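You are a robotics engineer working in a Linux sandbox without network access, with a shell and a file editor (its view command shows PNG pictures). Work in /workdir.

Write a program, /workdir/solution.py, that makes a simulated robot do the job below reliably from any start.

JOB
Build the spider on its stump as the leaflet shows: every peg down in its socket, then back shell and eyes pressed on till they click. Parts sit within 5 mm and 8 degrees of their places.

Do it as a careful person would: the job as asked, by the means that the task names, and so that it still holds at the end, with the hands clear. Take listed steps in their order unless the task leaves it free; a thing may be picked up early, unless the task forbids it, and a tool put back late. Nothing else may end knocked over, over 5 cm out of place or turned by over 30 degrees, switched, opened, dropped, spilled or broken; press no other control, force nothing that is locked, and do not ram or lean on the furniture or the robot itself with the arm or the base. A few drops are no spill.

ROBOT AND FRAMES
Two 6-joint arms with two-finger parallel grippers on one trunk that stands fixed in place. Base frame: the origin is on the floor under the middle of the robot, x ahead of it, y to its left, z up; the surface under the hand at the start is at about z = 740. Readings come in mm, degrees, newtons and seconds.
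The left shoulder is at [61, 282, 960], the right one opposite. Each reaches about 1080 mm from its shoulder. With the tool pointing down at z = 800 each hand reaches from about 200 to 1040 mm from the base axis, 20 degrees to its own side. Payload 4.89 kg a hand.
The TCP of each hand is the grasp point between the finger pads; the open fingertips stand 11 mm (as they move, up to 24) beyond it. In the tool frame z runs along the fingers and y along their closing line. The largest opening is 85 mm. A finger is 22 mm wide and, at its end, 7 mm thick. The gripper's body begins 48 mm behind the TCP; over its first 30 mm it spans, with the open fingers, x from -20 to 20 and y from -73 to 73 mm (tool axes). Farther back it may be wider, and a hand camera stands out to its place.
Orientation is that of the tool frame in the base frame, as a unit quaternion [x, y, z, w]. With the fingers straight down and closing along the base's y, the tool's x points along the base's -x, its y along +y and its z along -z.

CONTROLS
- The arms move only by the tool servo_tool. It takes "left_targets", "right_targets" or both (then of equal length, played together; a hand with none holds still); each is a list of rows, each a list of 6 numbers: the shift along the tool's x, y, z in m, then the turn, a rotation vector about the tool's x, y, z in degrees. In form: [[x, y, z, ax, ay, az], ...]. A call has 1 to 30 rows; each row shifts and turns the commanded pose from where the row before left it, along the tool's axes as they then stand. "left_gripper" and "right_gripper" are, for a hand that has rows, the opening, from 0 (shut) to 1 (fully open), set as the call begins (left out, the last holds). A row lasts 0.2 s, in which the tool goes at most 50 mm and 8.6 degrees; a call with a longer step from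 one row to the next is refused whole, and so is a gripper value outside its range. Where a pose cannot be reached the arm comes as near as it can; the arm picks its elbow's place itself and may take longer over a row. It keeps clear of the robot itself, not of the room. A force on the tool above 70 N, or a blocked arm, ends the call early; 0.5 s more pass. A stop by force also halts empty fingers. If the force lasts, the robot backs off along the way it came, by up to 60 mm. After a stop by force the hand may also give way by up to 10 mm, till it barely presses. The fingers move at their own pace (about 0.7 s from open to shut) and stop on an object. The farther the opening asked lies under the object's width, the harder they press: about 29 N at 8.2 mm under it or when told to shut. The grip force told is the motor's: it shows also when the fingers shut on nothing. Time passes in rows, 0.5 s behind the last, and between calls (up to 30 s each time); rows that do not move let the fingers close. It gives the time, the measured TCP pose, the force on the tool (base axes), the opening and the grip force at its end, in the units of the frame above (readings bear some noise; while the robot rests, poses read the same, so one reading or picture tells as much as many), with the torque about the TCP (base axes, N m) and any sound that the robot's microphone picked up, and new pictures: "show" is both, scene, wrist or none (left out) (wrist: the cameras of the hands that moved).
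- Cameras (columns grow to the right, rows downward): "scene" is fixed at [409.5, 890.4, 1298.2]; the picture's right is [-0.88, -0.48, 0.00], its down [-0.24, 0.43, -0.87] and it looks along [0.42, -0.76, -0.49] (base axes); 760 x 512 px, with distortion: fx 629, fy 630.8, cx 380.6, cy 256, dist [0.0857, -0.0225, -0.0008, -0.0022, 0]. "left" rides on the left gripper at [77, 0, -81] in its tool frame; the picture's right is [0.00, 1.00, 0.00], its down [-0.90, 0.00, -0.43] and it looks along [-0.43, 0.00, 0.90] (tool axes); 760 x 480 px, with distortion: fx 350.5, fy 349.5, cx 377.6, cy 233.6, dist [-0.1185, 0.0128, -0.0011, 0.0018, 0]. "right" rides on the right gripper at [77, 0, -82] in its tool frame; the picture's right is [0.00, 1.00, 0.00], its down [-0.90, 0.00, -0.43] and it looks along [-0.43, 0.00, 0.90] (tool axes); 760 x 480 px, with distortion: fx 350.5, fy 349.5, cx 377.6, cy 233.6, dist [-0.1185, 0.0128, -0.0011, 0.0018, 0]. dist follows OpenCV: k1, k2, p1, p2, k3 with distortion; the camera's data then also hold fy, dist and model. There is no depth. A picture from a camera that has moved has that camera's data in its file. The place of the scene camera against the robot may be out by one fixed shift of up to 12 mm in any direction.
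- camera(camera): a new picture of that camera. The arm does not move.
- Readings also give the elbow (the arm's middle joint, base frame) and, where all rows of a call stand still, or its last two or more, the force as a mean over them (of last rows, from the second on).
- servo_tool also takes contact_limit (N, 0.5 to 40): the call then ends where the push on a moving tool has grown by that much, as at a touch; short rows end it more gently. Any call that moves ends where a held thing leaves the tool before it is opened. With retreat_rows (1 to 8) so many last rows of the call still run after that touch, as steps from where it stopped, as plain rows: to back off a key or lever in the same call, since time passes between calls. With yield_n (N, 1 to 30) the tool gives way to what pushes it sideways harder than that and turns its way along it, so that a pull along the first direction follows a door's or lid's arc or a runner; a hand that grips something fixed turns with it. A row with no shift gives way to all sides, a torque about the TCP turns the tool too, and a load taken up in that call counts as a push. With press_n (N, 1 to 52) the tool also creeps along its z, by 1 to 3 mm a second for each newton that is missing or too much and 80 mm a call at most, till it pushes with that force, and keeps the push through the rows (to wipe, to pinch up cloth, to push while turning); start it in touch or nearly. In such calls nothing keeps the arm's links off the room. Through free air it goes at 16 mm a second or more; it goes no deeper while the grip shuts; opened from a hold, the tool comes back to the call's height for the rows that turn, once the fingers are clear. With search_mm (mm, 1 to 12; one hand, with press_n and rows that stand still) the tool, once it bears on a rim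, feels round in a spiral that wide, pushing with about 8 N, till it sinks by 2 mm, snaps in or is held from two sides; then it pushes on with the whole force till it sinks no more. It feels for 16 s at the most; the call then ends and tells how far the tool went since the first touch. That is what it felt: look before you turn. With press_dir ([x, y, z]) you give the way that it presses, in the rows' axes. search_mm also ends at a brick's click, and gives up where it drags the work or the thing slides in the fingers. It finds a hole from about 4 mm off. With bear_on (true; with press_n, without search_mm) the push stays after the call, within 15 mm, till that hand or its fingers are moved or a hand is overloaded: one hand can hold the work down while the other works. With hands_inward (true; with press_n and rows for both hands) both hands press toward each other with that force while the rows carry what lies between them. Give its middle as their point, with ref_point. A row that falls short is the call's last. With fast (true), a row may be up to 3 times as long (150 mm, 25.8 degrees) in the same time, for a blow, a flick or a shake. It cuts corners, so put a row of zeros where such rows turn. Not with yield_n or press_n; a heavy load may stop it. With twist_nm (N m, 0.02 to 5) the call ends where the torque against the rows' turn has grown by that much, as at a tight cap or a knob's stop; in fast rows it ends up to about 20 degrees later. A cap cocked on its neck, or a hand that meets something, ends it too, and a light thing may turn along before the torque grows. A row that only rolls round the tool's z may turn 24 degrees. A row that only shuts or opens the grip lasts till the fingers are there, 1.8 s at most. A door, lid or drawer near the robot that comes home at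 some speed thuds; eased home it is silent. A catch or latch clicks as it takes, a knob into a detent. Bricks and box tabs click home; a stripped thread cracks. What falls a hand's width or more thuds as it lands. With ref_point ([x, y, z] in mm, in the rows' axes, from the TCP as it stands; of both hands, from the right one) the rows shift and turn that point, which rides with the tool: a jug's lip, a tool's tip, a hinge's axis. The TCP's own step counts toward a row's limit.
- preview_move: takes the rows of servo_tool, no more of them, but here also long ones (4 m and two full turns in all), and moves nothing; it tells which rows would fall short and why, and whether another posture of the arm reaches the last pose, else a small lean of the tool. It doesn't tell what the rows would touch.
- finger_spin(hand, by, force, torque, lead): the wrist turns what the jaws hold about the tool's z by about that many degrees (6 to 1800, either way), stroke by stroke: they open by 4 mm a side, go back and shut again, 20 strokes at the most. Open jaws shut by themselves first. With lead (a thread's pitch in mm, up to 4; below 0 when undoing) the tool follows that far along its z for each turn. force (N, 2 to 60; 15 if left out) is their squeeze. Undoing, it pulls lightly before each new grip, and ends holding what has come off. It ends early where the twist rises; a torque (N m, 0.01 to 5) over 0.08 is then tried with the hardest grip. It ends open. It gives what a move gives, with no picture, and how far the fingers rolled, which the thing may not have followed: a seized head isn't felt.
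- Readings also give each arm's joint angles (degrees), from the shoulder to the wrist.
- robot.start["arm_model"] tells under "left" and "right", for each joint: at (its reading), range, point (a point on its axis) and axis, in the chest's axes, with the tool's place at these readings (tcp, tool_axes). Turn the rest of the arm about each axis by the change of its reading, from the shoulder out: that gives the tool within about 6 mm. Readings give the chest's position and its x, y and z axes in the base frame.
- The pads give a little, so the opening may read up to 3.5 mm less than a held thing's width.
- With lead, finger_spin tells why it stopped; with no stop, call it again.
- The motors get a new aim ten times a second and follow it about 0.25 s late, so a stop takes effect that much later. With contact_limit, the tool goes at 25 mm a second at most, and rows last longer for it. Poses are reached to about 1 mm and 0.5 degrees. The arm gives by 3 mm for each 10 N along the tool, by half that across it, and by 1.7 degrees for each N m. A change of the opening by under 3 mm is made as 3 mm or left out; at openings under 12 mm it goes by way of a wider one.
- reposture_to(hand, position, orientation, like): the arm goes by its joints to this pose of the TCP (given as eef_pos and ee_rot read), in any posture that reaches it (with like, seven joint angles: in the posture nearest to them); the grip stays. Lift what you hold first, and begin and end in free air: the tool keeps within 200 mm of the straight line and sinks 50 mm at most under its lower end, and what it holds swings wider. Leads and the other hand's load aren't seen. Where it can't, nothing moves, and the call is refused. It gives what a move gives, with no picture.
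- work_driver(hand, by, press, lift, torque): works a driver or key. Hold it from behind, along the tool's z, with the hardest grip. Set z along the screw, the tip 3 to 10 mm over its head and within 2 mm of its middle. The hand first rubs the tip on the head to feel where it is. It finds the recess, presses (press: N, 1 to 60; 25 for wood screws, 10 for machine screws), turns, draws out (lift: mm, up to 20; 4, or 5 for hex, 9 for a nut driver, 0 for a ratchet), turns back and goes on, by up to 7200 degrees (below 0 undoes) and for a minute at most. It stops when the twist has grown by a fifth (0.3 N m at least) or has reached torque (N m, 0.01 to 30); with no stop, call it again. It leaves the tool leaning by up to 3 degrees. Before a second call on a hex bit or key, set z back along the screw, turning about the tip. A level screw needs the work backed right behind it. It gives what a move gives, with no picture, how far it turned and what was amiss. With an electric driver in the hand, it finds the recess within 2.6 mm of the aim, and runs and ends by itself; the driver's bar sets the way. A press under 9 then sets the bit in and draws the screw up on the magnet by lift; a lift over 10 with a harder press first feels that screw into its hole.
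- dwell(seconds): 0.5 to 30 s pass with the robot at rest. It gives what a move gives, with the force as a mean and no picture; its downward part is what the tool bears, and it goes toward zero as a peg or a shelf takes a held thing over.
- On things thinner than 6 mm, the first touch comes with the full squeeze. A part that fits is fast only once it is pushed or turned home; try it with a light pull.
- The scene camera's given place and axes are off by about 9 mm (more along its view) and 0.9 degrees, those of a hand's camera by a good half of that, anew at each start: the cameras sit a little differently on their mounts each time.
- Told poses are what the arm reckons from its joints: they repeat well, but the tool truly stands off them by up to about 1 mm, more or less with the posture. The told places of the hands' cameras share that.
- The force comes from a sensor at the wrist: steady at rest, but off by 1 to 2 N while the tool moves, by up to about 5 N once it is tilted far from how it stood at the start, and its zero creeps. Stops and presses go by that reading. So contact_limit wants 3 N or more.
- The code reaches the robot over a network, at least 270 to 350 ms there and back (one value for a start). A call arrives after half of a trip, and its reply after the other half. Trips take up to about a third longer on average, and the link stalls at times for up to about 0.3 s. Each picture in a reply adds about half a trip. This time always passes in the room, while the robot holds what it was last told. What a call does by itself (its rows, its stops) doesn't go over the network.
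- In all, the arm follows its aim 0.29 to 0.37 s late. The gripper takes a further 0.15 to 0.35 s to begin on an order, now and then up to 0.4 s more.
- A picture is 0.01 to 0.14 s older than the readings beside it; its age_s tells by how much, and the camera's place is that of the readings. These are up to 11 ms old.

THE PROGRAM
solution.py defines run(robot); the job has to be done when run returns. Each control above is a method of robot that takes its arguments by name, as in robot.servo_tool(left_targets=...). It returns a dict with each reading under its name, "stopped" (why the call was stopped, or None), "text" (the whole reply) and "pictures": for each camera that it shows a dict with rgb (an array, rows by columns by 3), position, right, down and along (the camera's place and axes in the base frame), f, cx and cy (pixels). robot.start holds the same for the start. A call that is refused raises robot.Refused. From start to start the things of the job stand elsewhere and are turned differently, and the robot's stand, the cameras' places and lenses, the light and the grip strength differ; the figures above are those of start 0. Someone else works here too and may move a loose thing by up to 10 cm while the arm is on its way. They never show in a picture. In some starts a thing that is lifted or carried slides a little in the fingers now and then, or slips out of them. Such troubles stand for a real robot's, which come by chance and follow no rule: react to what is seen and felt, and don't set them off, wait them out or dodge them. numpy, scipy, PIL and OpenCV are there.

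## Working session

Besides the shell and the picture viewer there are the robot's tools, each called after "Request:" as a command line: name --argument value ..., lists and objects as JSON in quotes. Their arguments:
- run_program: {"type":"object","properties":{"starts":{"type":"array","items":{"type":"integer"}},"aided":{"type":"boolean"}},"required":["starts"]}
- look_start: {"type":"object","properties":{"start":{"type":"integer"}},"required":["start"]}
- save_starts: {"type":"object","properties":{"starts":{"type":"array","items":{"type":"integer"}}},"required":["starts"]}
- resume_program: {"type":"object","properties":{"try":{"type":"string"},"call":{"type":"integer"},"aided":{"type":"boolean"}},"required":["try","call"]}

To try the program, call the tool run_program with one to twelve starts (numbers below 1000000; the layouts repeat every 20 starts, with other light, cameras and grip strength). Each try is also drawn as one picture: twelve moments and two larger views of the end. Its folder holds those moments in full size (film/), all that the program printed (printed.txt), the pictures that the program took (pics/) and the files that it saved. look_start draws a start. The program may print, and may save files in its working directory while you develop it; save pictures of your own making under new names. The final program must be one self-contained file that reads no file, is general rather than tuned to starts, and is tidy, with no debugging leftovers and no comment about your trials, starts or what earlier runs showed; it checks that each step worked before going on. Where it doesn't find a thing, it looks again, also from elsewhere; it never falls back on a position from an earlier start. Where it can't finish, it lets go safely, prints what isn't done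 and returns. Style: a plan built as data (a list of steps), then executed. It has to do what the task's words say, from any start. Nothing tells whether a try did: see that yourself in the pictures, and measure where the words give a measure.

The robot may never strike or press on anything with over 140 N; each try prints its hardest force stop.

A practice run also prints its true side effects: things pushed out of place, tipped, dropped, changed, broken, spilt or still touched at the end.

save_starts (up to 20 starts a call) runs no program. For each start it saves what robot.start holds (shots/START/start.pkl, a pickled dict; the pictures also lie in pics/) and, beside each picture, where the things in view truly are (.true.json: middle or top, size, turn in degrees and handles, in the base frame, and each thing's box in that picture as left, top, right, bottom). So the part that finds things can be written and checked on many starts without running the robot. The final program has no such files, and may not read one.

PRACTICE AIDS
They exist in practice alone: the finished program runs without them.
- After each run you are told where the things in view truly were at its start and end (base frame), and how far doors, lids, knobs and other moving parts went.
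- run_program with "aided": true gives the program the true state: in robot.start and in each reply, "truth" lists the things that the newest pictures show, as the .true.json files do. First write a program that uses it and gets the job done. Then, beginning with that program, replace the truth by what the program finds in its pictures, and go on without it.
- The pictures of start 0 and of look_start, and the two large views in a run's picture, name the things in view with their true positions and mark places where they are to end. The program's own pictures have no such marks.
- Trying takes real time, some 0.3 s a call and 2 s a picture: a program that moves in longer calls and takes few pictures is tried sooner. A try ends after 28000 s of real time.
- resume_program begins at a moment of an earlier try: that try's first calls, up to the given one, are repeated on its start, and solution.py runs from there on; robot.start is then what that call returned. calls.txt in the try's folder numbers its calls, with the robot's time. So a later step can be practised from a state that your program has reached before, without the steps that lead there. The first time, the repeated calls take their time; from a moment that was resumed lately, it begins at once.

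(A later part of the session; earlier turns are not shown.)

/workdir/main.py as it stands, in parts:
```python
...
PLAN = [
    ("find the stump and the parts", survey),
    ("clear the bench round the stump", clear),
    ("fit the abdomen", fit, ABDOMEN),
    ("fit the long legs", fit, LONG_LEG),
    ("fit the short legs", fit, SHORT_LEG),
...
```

```bash
cd /workdir && cat src/g_choose.py src/i_run.py
```

```text
# ---------------------------------------------------------------- choosing a hand and a grip

MEETING = np.array([590.0, 0, 950])  # where the hands show and pass parts to each other
STEEPEST = 56.0  # how far the tool may lean near the bench
TIPS = {SHELL: (0, 22), EYE: (0, 22, 90, 110)}  # let go at 22 degrees, a part rights itself; an eye can also lie
Grip = namedtuple("Grip", "grasp width opening effort")  # grasp: the tool's pose in the part's frame
Choice = namedtuple("Choice", "cost part hand grip spin goal then", defaults=(None, None, 0, None, None))


def cheapest(choices):
    return min(choices, key=lambda choice: choice.cost)


def fitting_grips(kind):
    """The grips in which a part can be put on its seat, the easiest first."""
    leans = (0, 8, -8, 16, -16) if kind.round else (-8, 0, -16, 8, -24, 16, 24, 32)
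    for lean in leans:
        slant = np.sin(np.radians(lean))
        tool = tool_pose(kind.hold + (7 * slant * kind.round, 0, 0), 0, lean)
        grasp = backed(tool, fingertip(kind.width) - kind.reach + 9 * abs(slant))
        yield Grip(grasp, kind.width, kind.width + 14, abs(lean - leans[0]) / 10)


@functools.lru_cache(maxsize=None)
def handle_grips(kind):
    """All grips on a part's handles. A round part is spun instead of its grips, and may lie off the pads' middle."""
    grips, asides = [], (0, 4, -4, 7.5, -7.5) if kind.round else (0,)
    for handle in kind.handles:
        opening = handle.width + 8
        for reach, lean, sign, aside, spin in itertools.product(
                handle.reaches, handle.leans, (1, -1), asides, handle.spins):
            tool = handle.pose @ tool_pose((0, 0, 0), spin, sign * lean)
            grasp = tool @ frame((aside, 0, reach - fingertip(handle.width)))
            if gaps(gripper(opening).pieces, grasp, kind.cloud[::3]).min() > 1:
                effort = 0.3 * (handle.reaches[0] - reach) + aside ** 2 / 30 + abs(lean - handle.leans[0]) / 200
                grips.append(Grip(grasp, handle.width, opening, effort + 4 / (handle.width - 4)))
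    return grips


def leaning(tool):
    return 180 - tilt(tool)


def crowding(bench, hand, tool, opening, cloud):
    """The cost of coming to a tool pose and leaving it: it grows as room shrinks and is endless without any."""
    if leaning(tool) > STEEPEST:
        return np.inf
    pieces = gripper(opening).pieces
    heights = [apply(tool, piece.points)[:, 2].min() - BENCH_Z for piece in pieces]
    floor = min(6 * min(heights), min(heights[FINGER_PIECES:]))
    way = [tool, backed(tool, HOVER / 2), backed(tool, HOVER), shifted(tool, z=20)]
    if floor < 1 or not hand.reaches(*way, shifted(tool, z=HOVER), raised(tool), spare=3):
        return np.inf
    near, gap = cloud[norm(cloud - tool[:3, 3]) < 170], floor
    for T in way:
        gap = min(gap, gaps(pieces, T, near).min(initial=50))
        if gap < 1:
            return np.inf
    gap = min(gap, min(norm(cloud - joint).min() for joint in hand.arm(tool)[0]) - 55)
    doubt = gaps(pieces, tool, bench.clutter[norm(bench.clutter - tool[:3, 3]) < 200]).min(initial=50)
    strain = sum(not hand.reaches(*way, spare=spare) for spare in (10, 25)) + abs(hand.angles(tool)[0]) / 250
    return np.inf if gap < 1 else 8 / gap + 4 * ramp(doubt, 25, -25) + 0.5 * strain + (leaning(tool) / 35) ** 2


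def best_spin(bench, hand, spins, pose, grasp, opening, cloud):
    """The least crowding of a grip on a part at a pose, and the spin of the part that gives it."""
    return min((crowding(bench, hand, pose @ frame(yaw=spin) @ grasp, opening, cloud), spin) for spin in spins)


def putting(bench, hand, part, grip, goal, cloud, tip=0.0):
    """The choice for bringing a part that is held in that grip to a goal, a round one maybe tipped on its edge."""
    tipped = frame(pitch=tip * np.sign(grip.grasp[0, 2]))
    if tip:
        tipped = shifted(tipped, z=-apply(tipped, part.kind.cloud)[:, 2].min())
    spins = part.kind.spins[::6 if goal[2, 3] < SEAT_Z - 10 else 1]
    cost, spin = best_spin(bench, hand, spins, goal, tipped @ grip.grasp, grip.width + 7, cloud)
    return Choice(grip.effort + cost + tip / 10, part, hand, grip, 0, goal @ frame(yaw=spin) @ tipped)


def direct_choice(bench, parts, goals):
    """The choice for the first goal to be served, such that the other parts suit the other goals."""
    kind, table = parts[0].kind, [[Choice(np.inf, part) for _ in goals] for part in parts]
    clouds = [bench.cloud(part) for part in parts]
    cloud = clouds[0] if len(parts) == 1 else bench.cloud()
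    for grip, hand in itertools.product(fitting_grips(kind), bench.hands):
        if all(choice.cost <= grip.effort + 0.5 for row in table for choice in row):
            continue
        takes = [best_spin(bench, hand, kind.spins, part.pose, grip.grasp, grip.opening, others)
                 for part, others in zip(parts, clouds)]
        if min(takes)[0] == np.inf:
            continue
        for j, goal in enumerate(goals):
            put = putting(bench, hand, parts[0], grip, goal, cloud)
            for row, part, (cost, spin) in zip(table, parts, takes):
                row[j] = cheapest([row[j], put._replace(cost=cost + put.cost, part=part, spin=spin)])
    rows, columns = linear_sum_assignment([[min(choice.cost, 1000) for choice in row] for row in table])
    return table[rows[columns.argmin()]][columns.min()]


def free_spot(bench, part):
    """A bare place for a loose part, in reach of both hands and clear of the spider to be."""
    places, size = bench.bare, max(25, np.ptp(part.kind.cloud[:, 0]) / 2)
    taken = np.vstack([bench.cloud(part), bench.clutter])[:, :2]
    free = cKDTree(taken).query(places[:, :2])[0] > size + 45
    free &= norm(places - bench.stump.pose[:3, 3]) > size + 190
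    room = cKDTree(places).query_ball_point(places, size + 20, return_length=True)
    free &= room > 0.9 * room.max(initial=0)
    if not free.any():
        raise Failure("there is no free place on the bench")
    return frame(places[free][norm(places[free] - MEETING).argmin()])


def laying(bench, hand):
    """The pose for the held part on a free spot: a limb as flat, any other as upright as the hand can leave it."""
    part, cloud = hand.part, bench.cloud(hand.part)
    spot, down = free_spot(bench, part)[:3, 3], tool_pose((0, 0, 0), hand.arm(hand.home)[1])
    poses, costs = [], []
    for pitch, roll in itertools.product(range(-48, 49, 8), range(-32, 33, 8)):
        pose = down @ frame(pitch=pitch, roll=roll) @ inv(hand.grasp)
        points = apply(pose, part.kind.cloud)
        poses.append(shifted(pose, *(spot - np.r_[points[:, :2].mean(0), points[:, 2].min()])))
        askew = np.ptp(points[:, 2]) if part.kind.stand is RACK else tilt(pose)
        costs.append(askew / 4 + crowding(bench, hand, poses[-1] @ hand.grasp, hand.width + 7, cloud))
    if min(costs) == np.inf:
        raise Failure(f"the {part.kind.name} cannot be laid down")
    return poses[np.argmin(costs)]


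def passing(giver, grip, then):
    """The choice for passing a part on to the hand and grip of another choice; both tools come from above."""
    given, taken = grip.grasp, then.grip.grasp
    angle = np.degrees(np.arccos(np.clip(given[:3, 2] @ taken[:3, 2], -1, 1)))
    if not 70 < angle < 150:
        return Choice(np.inf, then.part)
    up, left = -unit(given[:3, 2] + taken[:3, 2]), giver.side * unit(taken[:3, 2] - given[:3, 2])
    pose = np.eye(4)
    pose[:3, :3] = np.cross(left, up), left, up
    poses = [frame(MEETING, yaw) @ pose @ frame(-(given[:3, 3] + taken[:3, 3]) / 2) for yaw in (0, 25, -25, 45, -45)]
    pose = next((T for T in poses if all(hand.reaches(T @ grasp, backed(T @ grasp, 2 * HOVER), spare=20)
                                         for hand, grasp in ((giver, given), (then.hand, taken)))), None)
    if pose is None:
        return Choice(np.inf, then.part)
    cloud = apply(given, gripper(grip.opening).cloud)
    gap = min(gaps(gripper(then.grip.opening).pieces, backed(taken, back), cloud).min() for back in (0, 20))
    cost = np.inf if gap < 4 else grip.effort + then.cost + 6 + 20 / gap + abs(angle - 90) / 50
    return Choice(cost, then.part, giver, grip, 0, pose, then)


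def rescue_choice(bench, part, goals=()):
    """The choice for taking a part by a handle and passing it on toward a goal.

    A round part is stood up on a free spot instead. Failing all else, the part is just laid in the open."""
    kind, cloud, best = part.kind, bench.cloud(part), Choice(np.inf, part)
    goals = [free_spot(bench, part)] if kind.round else goals
    thens = {hand: sorted((putting(bench, bench.other(hand), part, grip, goal, cloud)
                           for grip in fitting_grips(kind) for goal in goals), key=lambda choice: choice.cost)
             for hand in bench.hands}

    def onward(hand, grip):
        ways = [putting(bench, hand, part, grip, goals[0], cloud, tip) for tip in TIPS.get(kind, ())]
        ways += [passing(hand, grip, then) for then in thens[hand][:8] if kind is not EYE]
        return cheapest(ways + [Choice(grip.effort + 20, part, hand, grip)])

    for grip, hand in itertools.product(sorted(handle_grips(kind), key=lambda grip: grip.effort), bench.hands):
        lean = min(leaning(part.pose @ frame(yaw=spin) @ grip.grasp) for spin in kind.spins)
        if lean > STEEPEST or grip.effort + (lean / 35) ** 2 + 1 > best.cost:
            continue
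        cost, spin = best_spin(bench, hand, kind.spins, part.pose, grip.grasp, grip.opening, cloud)
        cost += 5 * sum(norm(missed.grasp[:3, 3] - grip.grasp[:3, 3]) < 15 for missed in part.missed)
        if grip.effort + cost < best.cost:
            way = onward(hand, grip)
            best = cheapest([best, way._replace(cost=way.cost + cost, spin=spin)])
    return best


def next_choice(bench, kind, seats):
    """The choice for the next part of a kind; one that blocks a seat goes first, then those that have fallen."""
    parts = [part for part in bench.of_kind(kind) if part.seat is None]
    goals = [bench.stump.pose @ seat for seat in seats]
    for part, goal in itertools.product(parts, goals):
        if distance(part.pose, goal) < 12:
            parts, goals = [part], [goal]
    choice = direct_choice(bench, [part for part in parts if part.fallen] or parts, goals)
    return choice if choice.hand else rescue_choice(bench, choice.part, goals)


# ---------------------------------------------------------------- the plan

SPARE_TRIES = 7


def shift_part(bench, choose):
    """Take a part and bring it to the goal of the choice: a seat, or else a spot on the bench."""
    choice = take(bench, choose)
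    part, kind = choice.part, choice.part.kind
    if choice.then:
        choice = pass_on(bench, choice)
        if not kind.round:
            inspect(bench, choice.hand)
    if choice.goal is None:
        empty_hands(bench)
    elif choice.goal[2, 3] < SEAT_Z - 10:
        set_down(choice.hand, choice.goal)
    elif (place_cap if kind.round else place_peg)(bench, choice.hand, choice.goal):
        part.seat = inv(bench.stump.pose) @ choice.goal
    else:
        part.lost = True


def work_off(bench, pending, choose):
    """Shift parts till nothing is pending; after a mishap, empty the hands and find the parts again."""
    for _ in range(len(pending()) + SPARE_TRIES):
        try:
            empty_hands(bench)
            for part in bench.parts:
                if part.lost:
                    seek(bench, part)
            if pending():
                shift_part(bench, lambda: choose(pending()))
            if not pending():
                return
        except Failure as trouble:
            print(f"Trying again: {trouble}.")
    raise Failure("the tries are used up")


def clear(bench):
    """Move the loose parts that lie where the limbs will stand, or too close to them to be taken later."""
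    spider = np.vstack([apply(bench.stump.pose @ seat, kind.cloud) for kind in SEATS for seat in SEATS[kind]])

    def in_the_way():
        return [part for part in bench.parts if part.kind.round
                and (part.lost or norm(spider[:, :2] - part.pose[:2, 3]).min() < 28 + part.kind.width)]

    work_off(bench, in_the_way, lambda parts: rescue_choice(bench, parts[0]))


def fit(bench, kind):
    """Fill every seat of a kind with a part."""
    def empty_seats():
        filled = [part.seat for part in bench.of_kind(kind) if part.seat is not None]
        return [seat for seat in SEATS[kind] if all(distance(seat, other) > 1 for other in filled)]

    work_off(bench, empty_seats, lambda seats: next_choice(bench, kind, seats))


def unseated(bench):
    """The fitted parts that a look round the spider does not show on their seats."""
    parts = [part for part in bench.parts if part.seat is not None]
    for away in (260, 210):
        views = look_round(bench, bench.stump.pose[:3, 3], away) if parts else []
        parts = [part for part in parts if not seated(bench, views, part, views[0].hand.stump @ part.seat)]
    return parts


def check_pegs(bench):
    """Fit anew whatever does not sit right, while the shell still leaves the pegs free."""
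    for _ in range(3):
        parts = unseated(bench)
        if not parts:
            return
        for part in parts:
            part.seat = None
        for kind in dict.fromkeys(part.kind for part in parts):
            fit(bench, kind)
    raise Failure("not every peg is seen to be down")


def check_all(bench):
    parts = unseated(bench)
    if parts:
        raise Failure("not seen to sit right: " + ", ".join(part.kind.name for part in parts))


def withdraw(bench):
    empty_hands(bench)
    for hand in bench.hands:
        hand.park()


SEATS = {ABDOMEN: ABDOMEN_SOCKETS, LONG_LEG: LONG_SOCKETS, SHORT_LEG: SHORT_SOCKETS, FEELER: FEELER_SOCKETS,
         SHELL: SHELL_SEATS, EYE: EYE_SEATS}
PLAN = [
    ("find the stump and the parts", survey),
    ("clear the bench round the stump", clear),
    ("fit the abdomen", fit, ABDOMEN),
    ("fit the long legs", fit, LONG_LEG),
    ("fit the short legs", fit, SHORT_LEG),
    ("fit the feelers", fit, FEELER),
    ("check that every peg is down", check_pegs),
    ("press on the back shell", fit, SHELL),
    ("press on the eyes", fit, EYE),
    ("check the whole spider", check_all),
    ("take the hands away", withdraw),
]


def run(robot):
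    bench = Bench(robot)
    for done, (_, step, *arguments) in enumerate(PLAN):
        try:
            step(bench, *arguments)
        except Failure as trouble:
            print(f"Stopped: {trouble}. Not done: " + "; ".join(name for name, *_ in PLAN[done:-1]))
            with contextlib.suppress(Failure):
                withdraw(bench)
            return
    print("The spider is built.")
```

```bash
cd /workdir && cat src/h_act.py; cat dbg.py | head -80; cat exp6.py
```

```text
# ---------------------------------------------------------------- seeing a part again

SEEN = 0.5  # the share of its outline that must be borne out for a part to count as seen
CLOSE_REACHES = (8, 5, 3, 2, 1.5)
SIDES = [(0, 5), (70, 10), (-70, 10), (0, 30), (35, 30), (-35, 30), (130, 10), (-130, 10)]  # yaw, lean


def look_round(bench, point, away, hands=None):
    """Pictures of a point from up to four sides."""
    cloud = bench.cloud()
    stations = {hand: [tool for tool in (aimed(point, away, *side) for side in SIDES)
                       if crowding(bench, hand, tool, 85, cloud) < 4][:4] for hand in hands or bench.hands}
    hand = max(stations, key=lambda hand: (len(stations[hand]), hand.side * point[1]))
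    bench.use(hand)
    views = []
    for tool in sorted(stations[hand], key=lambda tool: hand.angles(tool)[0]):
        hand.travel(tool, 85)
        views.append(hand.look())
    return views


def locate(bench, views, part, span):
    """Look for a part within span mm of where it was, and lying as it did; tells whether it was seen."""
    kind, bodies = part.kind, bench.bodies(part.pose, part)
    matches = [] if part.fallen else search_near(views, kind, part.pose, span, 0 if kind.round else 8, 3, 8.0)
    guesses = [part.pose] + [pose for _, pose in matches if bench.vacant(part, pose)]
    fit = best_fit(fit_pose(views, kind, pose, slack(kind), bodies, CLOSE_REACHES) for pose in guesses)
    if fit.support > SEEN:
        part.pose = fit.pose
    return fit.support > SEEN


def spot_lying(bench, part, views, point, span, guesses=()):
    """The best fit of a part that may lie in any way within span mm of a point."""
    kind, known = part.kind, cKDTree(bench.cloud(part))
    for view in views:  # nothing else has the colour of a round part
        view.mask([thing.body for thing in bench.things(part) if thing.kind is kind or not kind.round], 5)
    best, fit = 0.0, Fit(None, 0.0)
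    for guess in [*guesses, *search_freely(views, kind, lattice((*point[:2], BENCH_Z + 45), (span, span, 42), 3), 20)]:
        if not kind.round:
            guess = polish(views, kind, guess, (1.5, 1.5, 1.5, 5, 5, 5))
        room = (4, 4, 4, 12, 12, 0 if kind.round else 12)
        trial = fit_pose(views, kind, guess, room, bench.bodies(guess, part), (6, 4, 3, 2, 1.5), kind.hold)
        cloud = apply(trial.pose, kind.cloud)
        height = cloud[:, 2].min() - BENCH_Z
        borne = ramp(min(height, known.query(cloud)[0].min()), 8, 3) * ramp(height, -9, -4)
        merit = trial.support * borne * colour_score(views, kind.inner, trial.pose[None])[0] ** 0.5
        if merit > best and bench.vacant(part, trial.pose):
            best, fit = merit, trial
    return fit


def settled(kind, pose):
    """A round part's pose made exact if it stands or lies on the bench."""
    for angle in (0, 90, 180) if kind.round else ():
        exact = frame(apply(pose, kind.hold)) @ upright_along(pose[:3, 2]) @ frame(pitch=angle - tilt(pose))
        exact = exact @ frame(-kind.hold)
        height = apply(exact, kind.cloud)[:, 2].min() - BENCH_Z
        if abs(tilt(pose) - angle) < 12 and abs(height) < 3:
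            return shifted(exact, z=-height)
    return pose


def seek(bench, part):
    """Find a part that has fallen or been moved: from high up, further and further afield, then from close by."""
    last = np.r_[part.core[:2], BENCH_Z + 20]
    points = lattice((790, 0, BENCH_Z + 20), (150, 450), 300)
    for point in [last, *points[norm(points - last).argsort()]]:
        views = look_round(bench, point, 300)
        fit = spot_lying(bench, part, views, point, 220) if len(views) > 1 else Fit(None, 0.0)
        if fit.support > 0.3:
            point = apply(fit.pose, part.kind.cloud.mean(0))
            close = look_round(bench, point, 190, [views[0].hand])
            fit = spot_lying(bench, part, close if len(close) > 2 else close + views, point, 70, [fit.pose])
        if fit.support > SEEN:
            part.pose, part.lost = settled(part.kind, fit.pose), False
            return
    raise Failure(f"the {part.kind.name} is not to be seen")


def seated(bench, views, part, seat):
    """Whether the pictures show a part down on a seat; its pose becomes what they show."""
    kind, bodies = part.kind, bench.bodies(seat, part)
    if kind.round:
        guesses, room = [shifted(seat, z=z) for z in (0, 5)], (1, 1, 1, 1, 1, 0)
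    else:
        guesses, room = [seat @ frame((0, 0, z), pitch=1 + 0.55 * z) for z in (0, 6, PEG_LENGTH)], (1, 1, 1.5, 2, 2, 2)
    down, *proud = (fit_pose(views, kind, pose, room, bodies) for pose in guesses)
    fit = best_fit(proud) if best_fit(proud).support > down.support + 0.06 else down
    off = untwist(inv(seat) @ fit.pose)
    if fit.support > SEEN:
        part.pose = fit.pose
    return fit.support > SEEN and norm(off[:3]) < 3 and norm(off[3:]) < 5


# ---------------------------------------------------------------- taking a part

def close_on(hand, tool, grip):
    """Go in round a part and shut the fingers; if it is not between them, draw back. Tells whether it is."""
    hand.move(backed(tool, 25))
    if hand.feel(tool, 6, 8):
        hand.move(backed(hand.pose, 1.5))
    if distance(hand.pose, tool) < 3.5 and abs(hand.grip(0) - grip.width) < max(3, grip.width / 7):
        return True
    hand.grip(grip.opening)
    hand.move(backed(hand.pose, HOVER), step=15)
    return False


def take(bench, choose):
    """Pick up the part of a choice, choosing anew if it has been moved; gives the choice."""
    for _ in range(5):
        choice = choose()
        hand, part, grip = choice.hand, choice.part, choice.grip
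        if hand is None:
            part.lost = True
            raise Failure(f"no hand can get at the {part.kind.name}")
        bench.use(hand)
        part.pose = expected = part.pose @ frame(yaw=choice.spin)
        hand.travel(backed(part.pose @ grip.grasp, HOVER), grip.opening)
        view = hand.look()
        if not (locate(bench, [view], part, 8) or locate(bench, [view], part, 130)):
            part.missed.append(grip)
            seek(bench, part)
        elif distance(part.pose, expected) < 6:
            if not close_on(hand, part.pose @ grip.grasp, grip):
                part.missed.append(grip)
                continue
            view = hand.look()
            fit = fit_pose([view], part.kind, part.pose, 0.4 * slack(part.kind), bench.bodies(part.pose, part))
            hand.hold(part, inv(fit.pose if fit.support > SEEN else part.pose) @ view.tool)
            hand.move(shifted(hand.pose, z=18), step=5)
            return choice
    raise Failure(f"the {part.kind.name} could not be taken")


def fit_peg(view, kind, pose, play=0.0):
    """The fit of a held part's peg and the block over it alone; it may roll and turn by about play."""
    return fit_pose([view], Model(kind.pieces[:2]), pose, (3, 0.5, 0, play, 0, play), [(kind.pieces[2:], pose)],
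                    (12, 6, 3, 1.5), kind.hold)


def side_look(bench, hand, room):
    """The pose of the part in this hand's fingers, as the other hand's camera has it."""
    kind, view, tool = hand.part.kind, bench.other(hand).look(), hand.measured()
    held, holder = tool @ inv(hand.grasp), [(gripper(round(hand.opening)).pieces, tool)]
    view.mask(holder, 1)
    guesses = [held] + [polish([view], kind, held, scale * np.array(room)) for scale in (0.5, 1, 2)]
    fit = best_fit(fit_pose([view], kind, pose, room, holder, CLOSE_REACHES, kind.hold) for pose in guesses)
    if fit.support < 0.4:
        raise Failure(f"the {kind.name} is not to be seen in the fingers")
    return fit.pose


def inspect(bench, hand):
    """Find how a pegged part lies in the fingers.

    The other hand's camera gives its tilt; this hand's gives the line of sight to its peg, then how far that is."""
    kind, other, pivot = hand.part.kind, bench.other(hand), frame(hand.part.kind.hold)
    rolls = (0, 10, -10) if kind is ABDOMEN else (0,)  # a bar cannot roll between the pads
    play = 0.5 + max(rolls) / 2
    pose = frame(MEETING, roll=-45 * hand.side) @ inv(pivot)
    hand.travel(pose @ hand.grasp)
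    other.travel(aimed(apply(pose, kind.hold * (1, 1, 0.3)), 210, 90 * hand.side, 15), 85)
    view, seen = hand.look(), side_look(bench, hand, (4, 2, 4, 2 * play, 8, 2 * play))
    other.park()
    held = view.tool @ inv(hand.grasp) @ pivot
    x, _, z, _, pitch, _ = untwist(inv(held) @ seen @ pivot)
    guesses = [held @ twist((x, 0, z, roll, pitch, 0)) @ inv(pivot) for roll in rolls]
    peg = best_fit(fit_peg(view, kind, T, play) for T in guesses).pose
    guesses = [shifted(peg, *depth * unit(view.pose[:3, 3] - peg[:3, 3])) for depth in (0, -1, 1, -2, 2, -3, 3)]
    whole = best_fit(fit_pose([view], kind, T, (0.2, 0.2, 0.2, 0.5, 1, 0.5), (), (3, 2, 1.5), (0, 0, 0))
                     for T in guesses)
    hand.grasp = inv(whole.pose) @ view.tool


def pass_on(bench, choice):
    """Pass the held part to the other hand; gives that hand's choice."""
    giver, then = choice.hand, choice.then
    taker, grip = then.hand, then.grip
    giver.travel(shifted(giver.pose, *(MEETING - giver.pose[:3, 3])))
    giver.move(choice.goal @ choice.grip.grasp)
    taker.travel(backed(choice.goal @ grip.grasp, 2 * HOVER), grip.opening)
    for _ in range(3):
        pose = side_look(bench, giver, (3, 3, 3, 6, 6, 6))
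        giver.grasp = inv(pose) @ giver.measured()
        taker.move(backed(pose @ grip.grasp, 2 * HOVER))
        if close_on(taker, pose @ grip.grasp, grip):
            taker.hold(choice.part, grip.grasp)
            giver.release(8)
            giver.move(backed(giver.pose, HOVER))
            giver.park()
            return then
    taker.park()
    raise Failure(f"the {choice.part.kind.name} could not be passed to the other hand")


def set_down(hand, pose):
    """Lower the held part till the bench bears it, and let go."""
    tool = pose @ hand.grasp
    hand.travel(shifted(tool, z=25))
    hand.feel(shifted(tool, z=-8), 4, 2)
    part = hand.part
    hand.release()
    if part.kind.round and tilt(pose) < 30:
        part.pose = frame((*part.core[:2], BENCH_Z))
    part.lost = part.fallen or not part.kind.round


def empty_hands(bench):
    """Lay whatever a hand still holds on a free spot."""
    for hand in bench.hands:
        if hand.part:
            bench.use(hand)
            set_down(hand, laying(bench, hand))


# ---------------------------------------------------------------- fitting a part

DEPTHS = (11.0, 9.9, 8.8, 7.0, 4.5, 2.0, -0.6)  # heights of a peg's shoulder over its socket, step by step
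AIMS = [(0, 0), (0, 0), (0, 0), (1, 0), (-1, 0), (0, 0), (0, 0.7), (0, -0.7), (2, 0), (-2, 0),
        (1, 0.7), (-1, -0.7), (-1, 0.7), (1, -0.7), (3, 0), (-3, 0)]


def sight(bench, hand, goal):
    """Hold the part over its goal and see both in one picture; gives the seat, and whether the part has not slid."""
    part, kind = hand.part, hand.part.kind
    seat = inv(bench.stump.pose) @ goal
    eye = (hand.grasp @ CAMERA_ON_TOOL)[:3, 3]
    ahead = 15 if kind.round else -12 + 28.5 * eye[0] / (eye[2] + PEG_LENGTH)  # a peg shows against the grey plate
    tools = [hand.stump @ seat @ frame((x, 0, 40)) @ hand.grasp for x in (ahead, 0)]
    hand.travel(tools[not hand.reaches(tools[0], raised(tools[0]), spare=3)])
    view = hand.look()
    part.pose = view.tool @ inv(hand.grasp)
    room = (0.3, 0.3, 1, 0.5, 1.5, 0) if kind.round else (0.5, 0.3, 0.5, 0.5, 1.5, 0.5)
    held = fit_pose([view], kind, part.pose, room, bench.bodies(goal, part), pivot=kind.hold)
    steady = held.support > (0.63 if kind.stand is RACK else SEEN) and distance(held.pose, part.pose) < 1.5
    steady = steady and (kind.round or distance(fit_peg(view, kind, held.pose).pose, held.pose) < 1.2)
    if held.support > SEEN:
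        hand.grasp = inv(held.pose) @ view.tool
    room = (0.6, 0.6, 0.2, 0.05, 0.05, 0.3)
    stump = fit_pose([view], STUMP, hand.stump, room, bench.bodies(goal, bench.stump), (3, 2, 1.5))
    return stump.pose @ seat, steady


def probe(bench, hand, seat):
    """Lower a peg into its socket by small steps, since a few newtons turn the part in the fingers."""
    tool = seat @ frame((0.5 if hand.part.kind is LONG_LEG else 0.25, 0, 0)) @ hand.grasp
    hand.move(shifted(tool, z=20), shifted(tool, z=13.5), step=8)
    hand.servo([STILL] * 4)
    rest = hand.force
    for height in DEPTHS:
        hand.servo(hand.rows([shifted(tool, z=height)], 5) + [STILL] * 3)
        if (hand.force - rest)[2] > 2.2:
            break
    return height < 3 and seated(bench, [hand.look()], hand.part, seat)


def press(hand, seat):
    """Set a cap on its stud and press, harder and harder, till it clicks."""
    tool, clicks = seat @ hand.grasp, hand.clicks
    hand.move(shifted(tool, z=20), shifted(tool, z=10), step=8)
    hand.feel(shifted(tool, z=-2), 4, 1)

    def on_top():
        return hand.clicks == clicks and hand.measured()[2, 3] - tool[2, 3] > 3.2

    if on_top():
        hand.push(10, search_mm=3)
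    if on_top():
        return False
    for force in (12, 18, 24, 30, 36):
        if hand.clicks == clicks:
            hand.push(force)
    return hand.clicks > clicks


def place_peg(bench, hand, goal):
    """Put the held part's peg into the goal's socket and let go; tells whether it is seen to sit there."""
    part = hand.part
    for tries, aim in enumerate(AIMS):
        seat, steady = sight(bench, hand, goal)
        if not steady or tries % 3 == 2:
            inspect(bench, hand)
            seat, _ = sight(bench, hand, goal)
        if probe(bench, hand, seat @ frame((*aim, 0))):
            hand.release()
            return seated(bench, [hand.look()], part, seat)
        hand.move(shifted(hand.pose, z=16), step=5)
    raise Failure(f"the {part.kind.name} would not go into its socket")


def place_cap(bench, hand, goal):
    """Press the held part on the goal's stud till it clicks, and let go."""
    part = hand.part
    for aim in AIMS[1:8]:
        seat, steady = sight(bench, hand, goal)
        if not steady:
            raise Failure(f"the {part.kind.name} has slid in the fingers")
        if press(hand, seat @ frame((*aim, 0))):
            hand.release()
            return True
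        hand.move(shifted(hand.pose, z=16), step=5)
    raise Failure(f"the {part.kind.name} would not click on")


# ---- development only
import pickle as _pk, time as _time, sys as _sys
_LOG=[];_F=open('dev.txt','w')
def note(*a):
    print(*[np.round(x,2).tolist() if isinstance(x,(np.ndarray,float,np.floating)) else x for x in a],file=_F,flush=True)
_picture=Hand.picture;_servo=Hand.servo;_fit=fit_pose;_NC=[0]
def _who(n=2):
    f=_sys._getframe(n);out=[]
    while f and len(out)<2:
        nm=f.f_code.co_name
        if not nm.startswith(('_','<')) and nm not in('look','move','travel','grip','feel','best_fit','g','ch'): out.append(nm)
        f=f.f_back
    return '<'.join(out)
def _dpicture(self):
    v=_picture(self);v.tag=len(_LOG);pic=dict(v.lens);cv2.imwrite(f'v{v.tag}.png',pic['rgb'][:,:,::-1],[16,1]);pic['rgb']=None
    tr=self.reading.get('truth')
    _LOG.append(dict(hand=self.name,pic=pic,w=self.opening,mount=self.mount.copy(),stump=self.stump,truth=tr,t=self.reading['time_s'],who=_who(),fits=[],call=_NC[0],
        part=self.part and self.part.kind.name,grasp=self.grasp))
    note(f'[{v.tag}] call',_NC[0],_who(),self.name,self.reading['time_s'],v.tool[:3,3].round(1),'w',self.opening)
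    return v
def _dservo(self,rows,opening=None,**o):
    r=_servo(self,rows,opening,**o);_NC[0]+=1
    ex=[l[:200] for l in self.reading['text'].split('\n') if not l.startswith(('left','right','chest','time')) and 'picture' not in l[:30] and not l.startswith('truth')]
    if ex or r: note('   ! call',_NC[0],self.reading['time_s'],_who(),[e[:75] if 'changed by as much' in e else e for e in ex],self.measured()[:3,3].round(1),self.force,self.opening)
    elif _who().startswith(('probe','press','push')): note('     ',_who(),self.measured()[:3,3].round(1),self.force,self.opening)
    return r
def _dfit(views,model,pose,*a,**k):
    r=_fit(views,model,pose,*a,**k);nm=getattr(model,'name','stump' if model is STUMP else 'pads');w=_who()
    if 'calibrate' not in w and 'find_parts' not in w and 'spot_lying' not in w:
        note('   fit',w,nm,[v.tag for v in views],'d',untwist(inv(pose)@r.pose),'s',r.support,'at',r.pose[:3,3].round(1))
    for v in views: _LOG[v.tag]['fits'].append((nm,pose,r.pose,r.support,w))
    return r
def _wrap(name):
    f=globals()[name]
    def g(bench,hand,*a):
        g0=hand.grasp;K=hand.part.kind;n=len(_LOG)
        try: return f(bench,hand,*a)
        finally:
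            c=frame(K.hold);sup=[x[3] for e in _LOG[n:] for x in e['fits'] if x[0]==K.name]
            note('   HELD',name,K.name,len(_LOG)-1,untwist(inv(c)@g0@inv(hand.grasp)@c),max(sup,default=0.))
    globals()[name]=g
_wrap('sight');_wrap('inspect')
_take=take
def take(bench,choose):
    def ch():
        t=_time.process_time();c=choose()
        note('CHOICE',c.part.kind.name,c.part.core,'tilt',round(tilt(c.part.pose)),'cost',float(c.cost),c.hand and (c.hand.name,c.grip.width,'lean',round(leaning(c.grip.grasp)),'goal',c.goal is not None and (c.goal[:3,3].round().tolist(),round(tilt(c.goal))),'pass' if c.then else ''),round(_time.process_time()-t))
        if c.part.fallen: _LOG[-1]['state']=_state(bench,c.part)
        return c
    return _take(bench,ch)
_spot=spot_lying
def spot_lying(bench,part,views,point,span,*a):
    r=_spot(bench,part,views,point,span,*a);note('SPOT',part.kind.name,point,300 if span>100 else 190,r.support,r.pose is not None and (apply(r.pose,part.kind.hold).round(1).tolist(),round(tilt(r.pose))))
    _LOG[-1].setdefault('spots',[]).append(dict(kind=part.kind.name,pose=r.pose,views=[v.tag for v in views],point=point,span=span,state=_state(bench,part)));return r
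def _state(bench,part):
    nm=lambda k:getattr(k,'name',None) or {STUMP:'stump',RACK:'rack',CRADLE:'cradle'}[k]
    return dict(things=[(nm(t.kind),t.pose,t.seat,t is part) for t in bench.things()],bare=bench.bare.astype(np.int16),clutter=bench.clutter.astype(np.int16),base=[h.base for h in bench.hands])
_print=print
def print(*a,**k):
    _print(*a,**k)
    if 'file' not in k: _print('PRINT',*a,file=_F,flush=True)
Hand.picture=_dpicture;Hand.servo=_dservo;fit_pose=_dfit
def _save(): _pk.dump(_LOG,open('log.pkl','wb'))
_run=run
def run(robot):
    try: _run(robot)
    except BaseException:
        import traceback;note(traceback.format_exc());print(traceback.format_exc()[-600:])
    finally: _save()
_close_on=close_on
def close_on(hand,tool,grip):
    _g=hand.grip;first=[1]
    def g(o):
        r=_g(o)
        if o==0:
            note('   CLOSE',hand.name,'want',grip.width,'got',r,'off',untwist(inv(tool)@hand.measured()))
            if abs(r-grip.width)>=3: hand.look()
        return r
_sight=sight;_DROPPED=set();_RNG=[None]
def sight(bench,hand,goal):
    k=hand.part.kind
    if k not in _DROPPED:
        _DROPPED.add(k);f=_RNG[0].uniform(0.1,1.15)
        way=hand.path([raised(hand.pose),raised(goal@hand.grasp)],10)
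        hand.travel(way[int(min(f,1)*(len(way)-1))])
        if f>1: hand.move(goal@frame((10,0,40))@hand.grasp)
        note('DROP',k.name,f,apply(hand.pose@inv(hand.grasp),k.hold))
        hand.grip(hand.width+9);hand.grip(0)
    return _sight(bench,hand,goal)
_press=press;_OFF=set()
def press(hand,seat):
    if hand.part not in _OFF:
        _OFF.add(hand.part);a=_RNG[0].uniform(0,6.28);r=_RNG[0].uniform(1.0,1.8);seat=shifted(seat,r*np.cos(a),r*np.sin(a));note('OFFSET',r,a)
    ok=_press(hand,seat);note('PRESS',hand.part.kind.name,ok);return ok
def _run(robot):
    global SPARE_TRIES
    SPARE_TRIES=4
    bench=Bench(robot);survey(bench);clear(bench);_RNG[0]=rng=np.random.default_rng(int(abs(robot.start['left_eef_pos'][0])*10)+1)
    for kind in SEATS:
        SEATS[kind]=[SEATS[kind][rng.integers(len(SEATS[kind]))]]
        try: fit(bench,kind);print('FITTED',kind.name)
        except Failure as e:
            print('GIVEN UP',kind.name,e)
            for h in bench.hands:
                if h.part: h.part=None;h.grip(60)
            bench.parts=[p for p in bench.parts if not p.lost and (p.kind is not kind or p.seat is not None)]
    check_all(bench)
```

```bash
cd /workdir && cp -r src tmp/src_019 && python3 - <<'E'
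p='src/a_geometry.py'
s=open(p).read()
doc='''"""Build the spider on its stump: the abdomen, legs and feelers pegged in, then the back shell and eyes clicked on.

Everything is found with the hands' cameras, by searching for each kind's colours and fitting its outline; the
cameras' mounts are learnt on the stump first. A part is held over its seat so that one picture shows both, eased
in by feel, and checked by sight or by its click. What has been moved, has slid or has fallen is found again.

Poses are 4x4 matrices in the base frame, in mm and degrees. The steps are listed in PLAN, at the end.
"""

'''
if not s.startswith('"""'): open(p,'w').write(doc+s)
E
python3 build.py dbg.py exp6.py && python3 -c "import ast;ast.parse(open('solution.py').read())"; python3 -m pyflakes main.py 2>&1 | head; awk 'length>120' main.py | wc -l; cat rep2.py | head -30
```

```text
python3.13: No module named pyflakes
0
import sys,re,glob
for d in sys.argv[1:]:
  for f in sorted(glob.glob(f'/workdir/runs/{d}*/dev.txt')):
    print('==',f.split('/')[-2]);last='';k=0;seen={}
    for l in open(f).read().split('\n'):
        m=re.match(r'\[(\d+)\]',l)
        if m: k=m[1]
        o=None
        if l.startswith('DROP'): o='\n'+l;seen={}
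        m=re.match(r'SPOT (.*?) \[.*?\] (\d+) ([\d.]+) (.*)',l)
        if m and (m[2]!='300' or float(m[3])>.3): o=f"S{m[2]}@{k}:{m[3]}{m[4].replace(' ','')}"
        if l.startswith('CHOICE') and ('pass' in l or 'None' in l or not re.search(r"'goal', \(\[.*?, .*?, 7[89]\d\.0\]",l) or int(re.search(r'tilt (\d+)',l)[1])>10): o='C'+re.sub(r"[' ]",'',l[l.index('tilt'):]).replace('cost',' ')
        m=re.match(r'   CLOSE (\w+) want ([\d.]+) got ([\d.]+) off (.*)',l)
        if m and abs(float(m[2])-float(m[3]))>2: o=f'CLOSE@{k} {m[2]}/{m[3]} {m[4]}'
        if l.startswith('PRINT') and not any(x in l for x in('no hand','not to be seen.')): o='<'+l[6:60].replace('Trying again: the ','')+f'@{k}>'
        if o:
            key=re.sub(r'[\d.@-]+','',o)[:14];seen[key]=seen.get(key,0)+1
            if seen[key]<=3 and o!=last: print(o,end=' ')
            last=o
    print()
```

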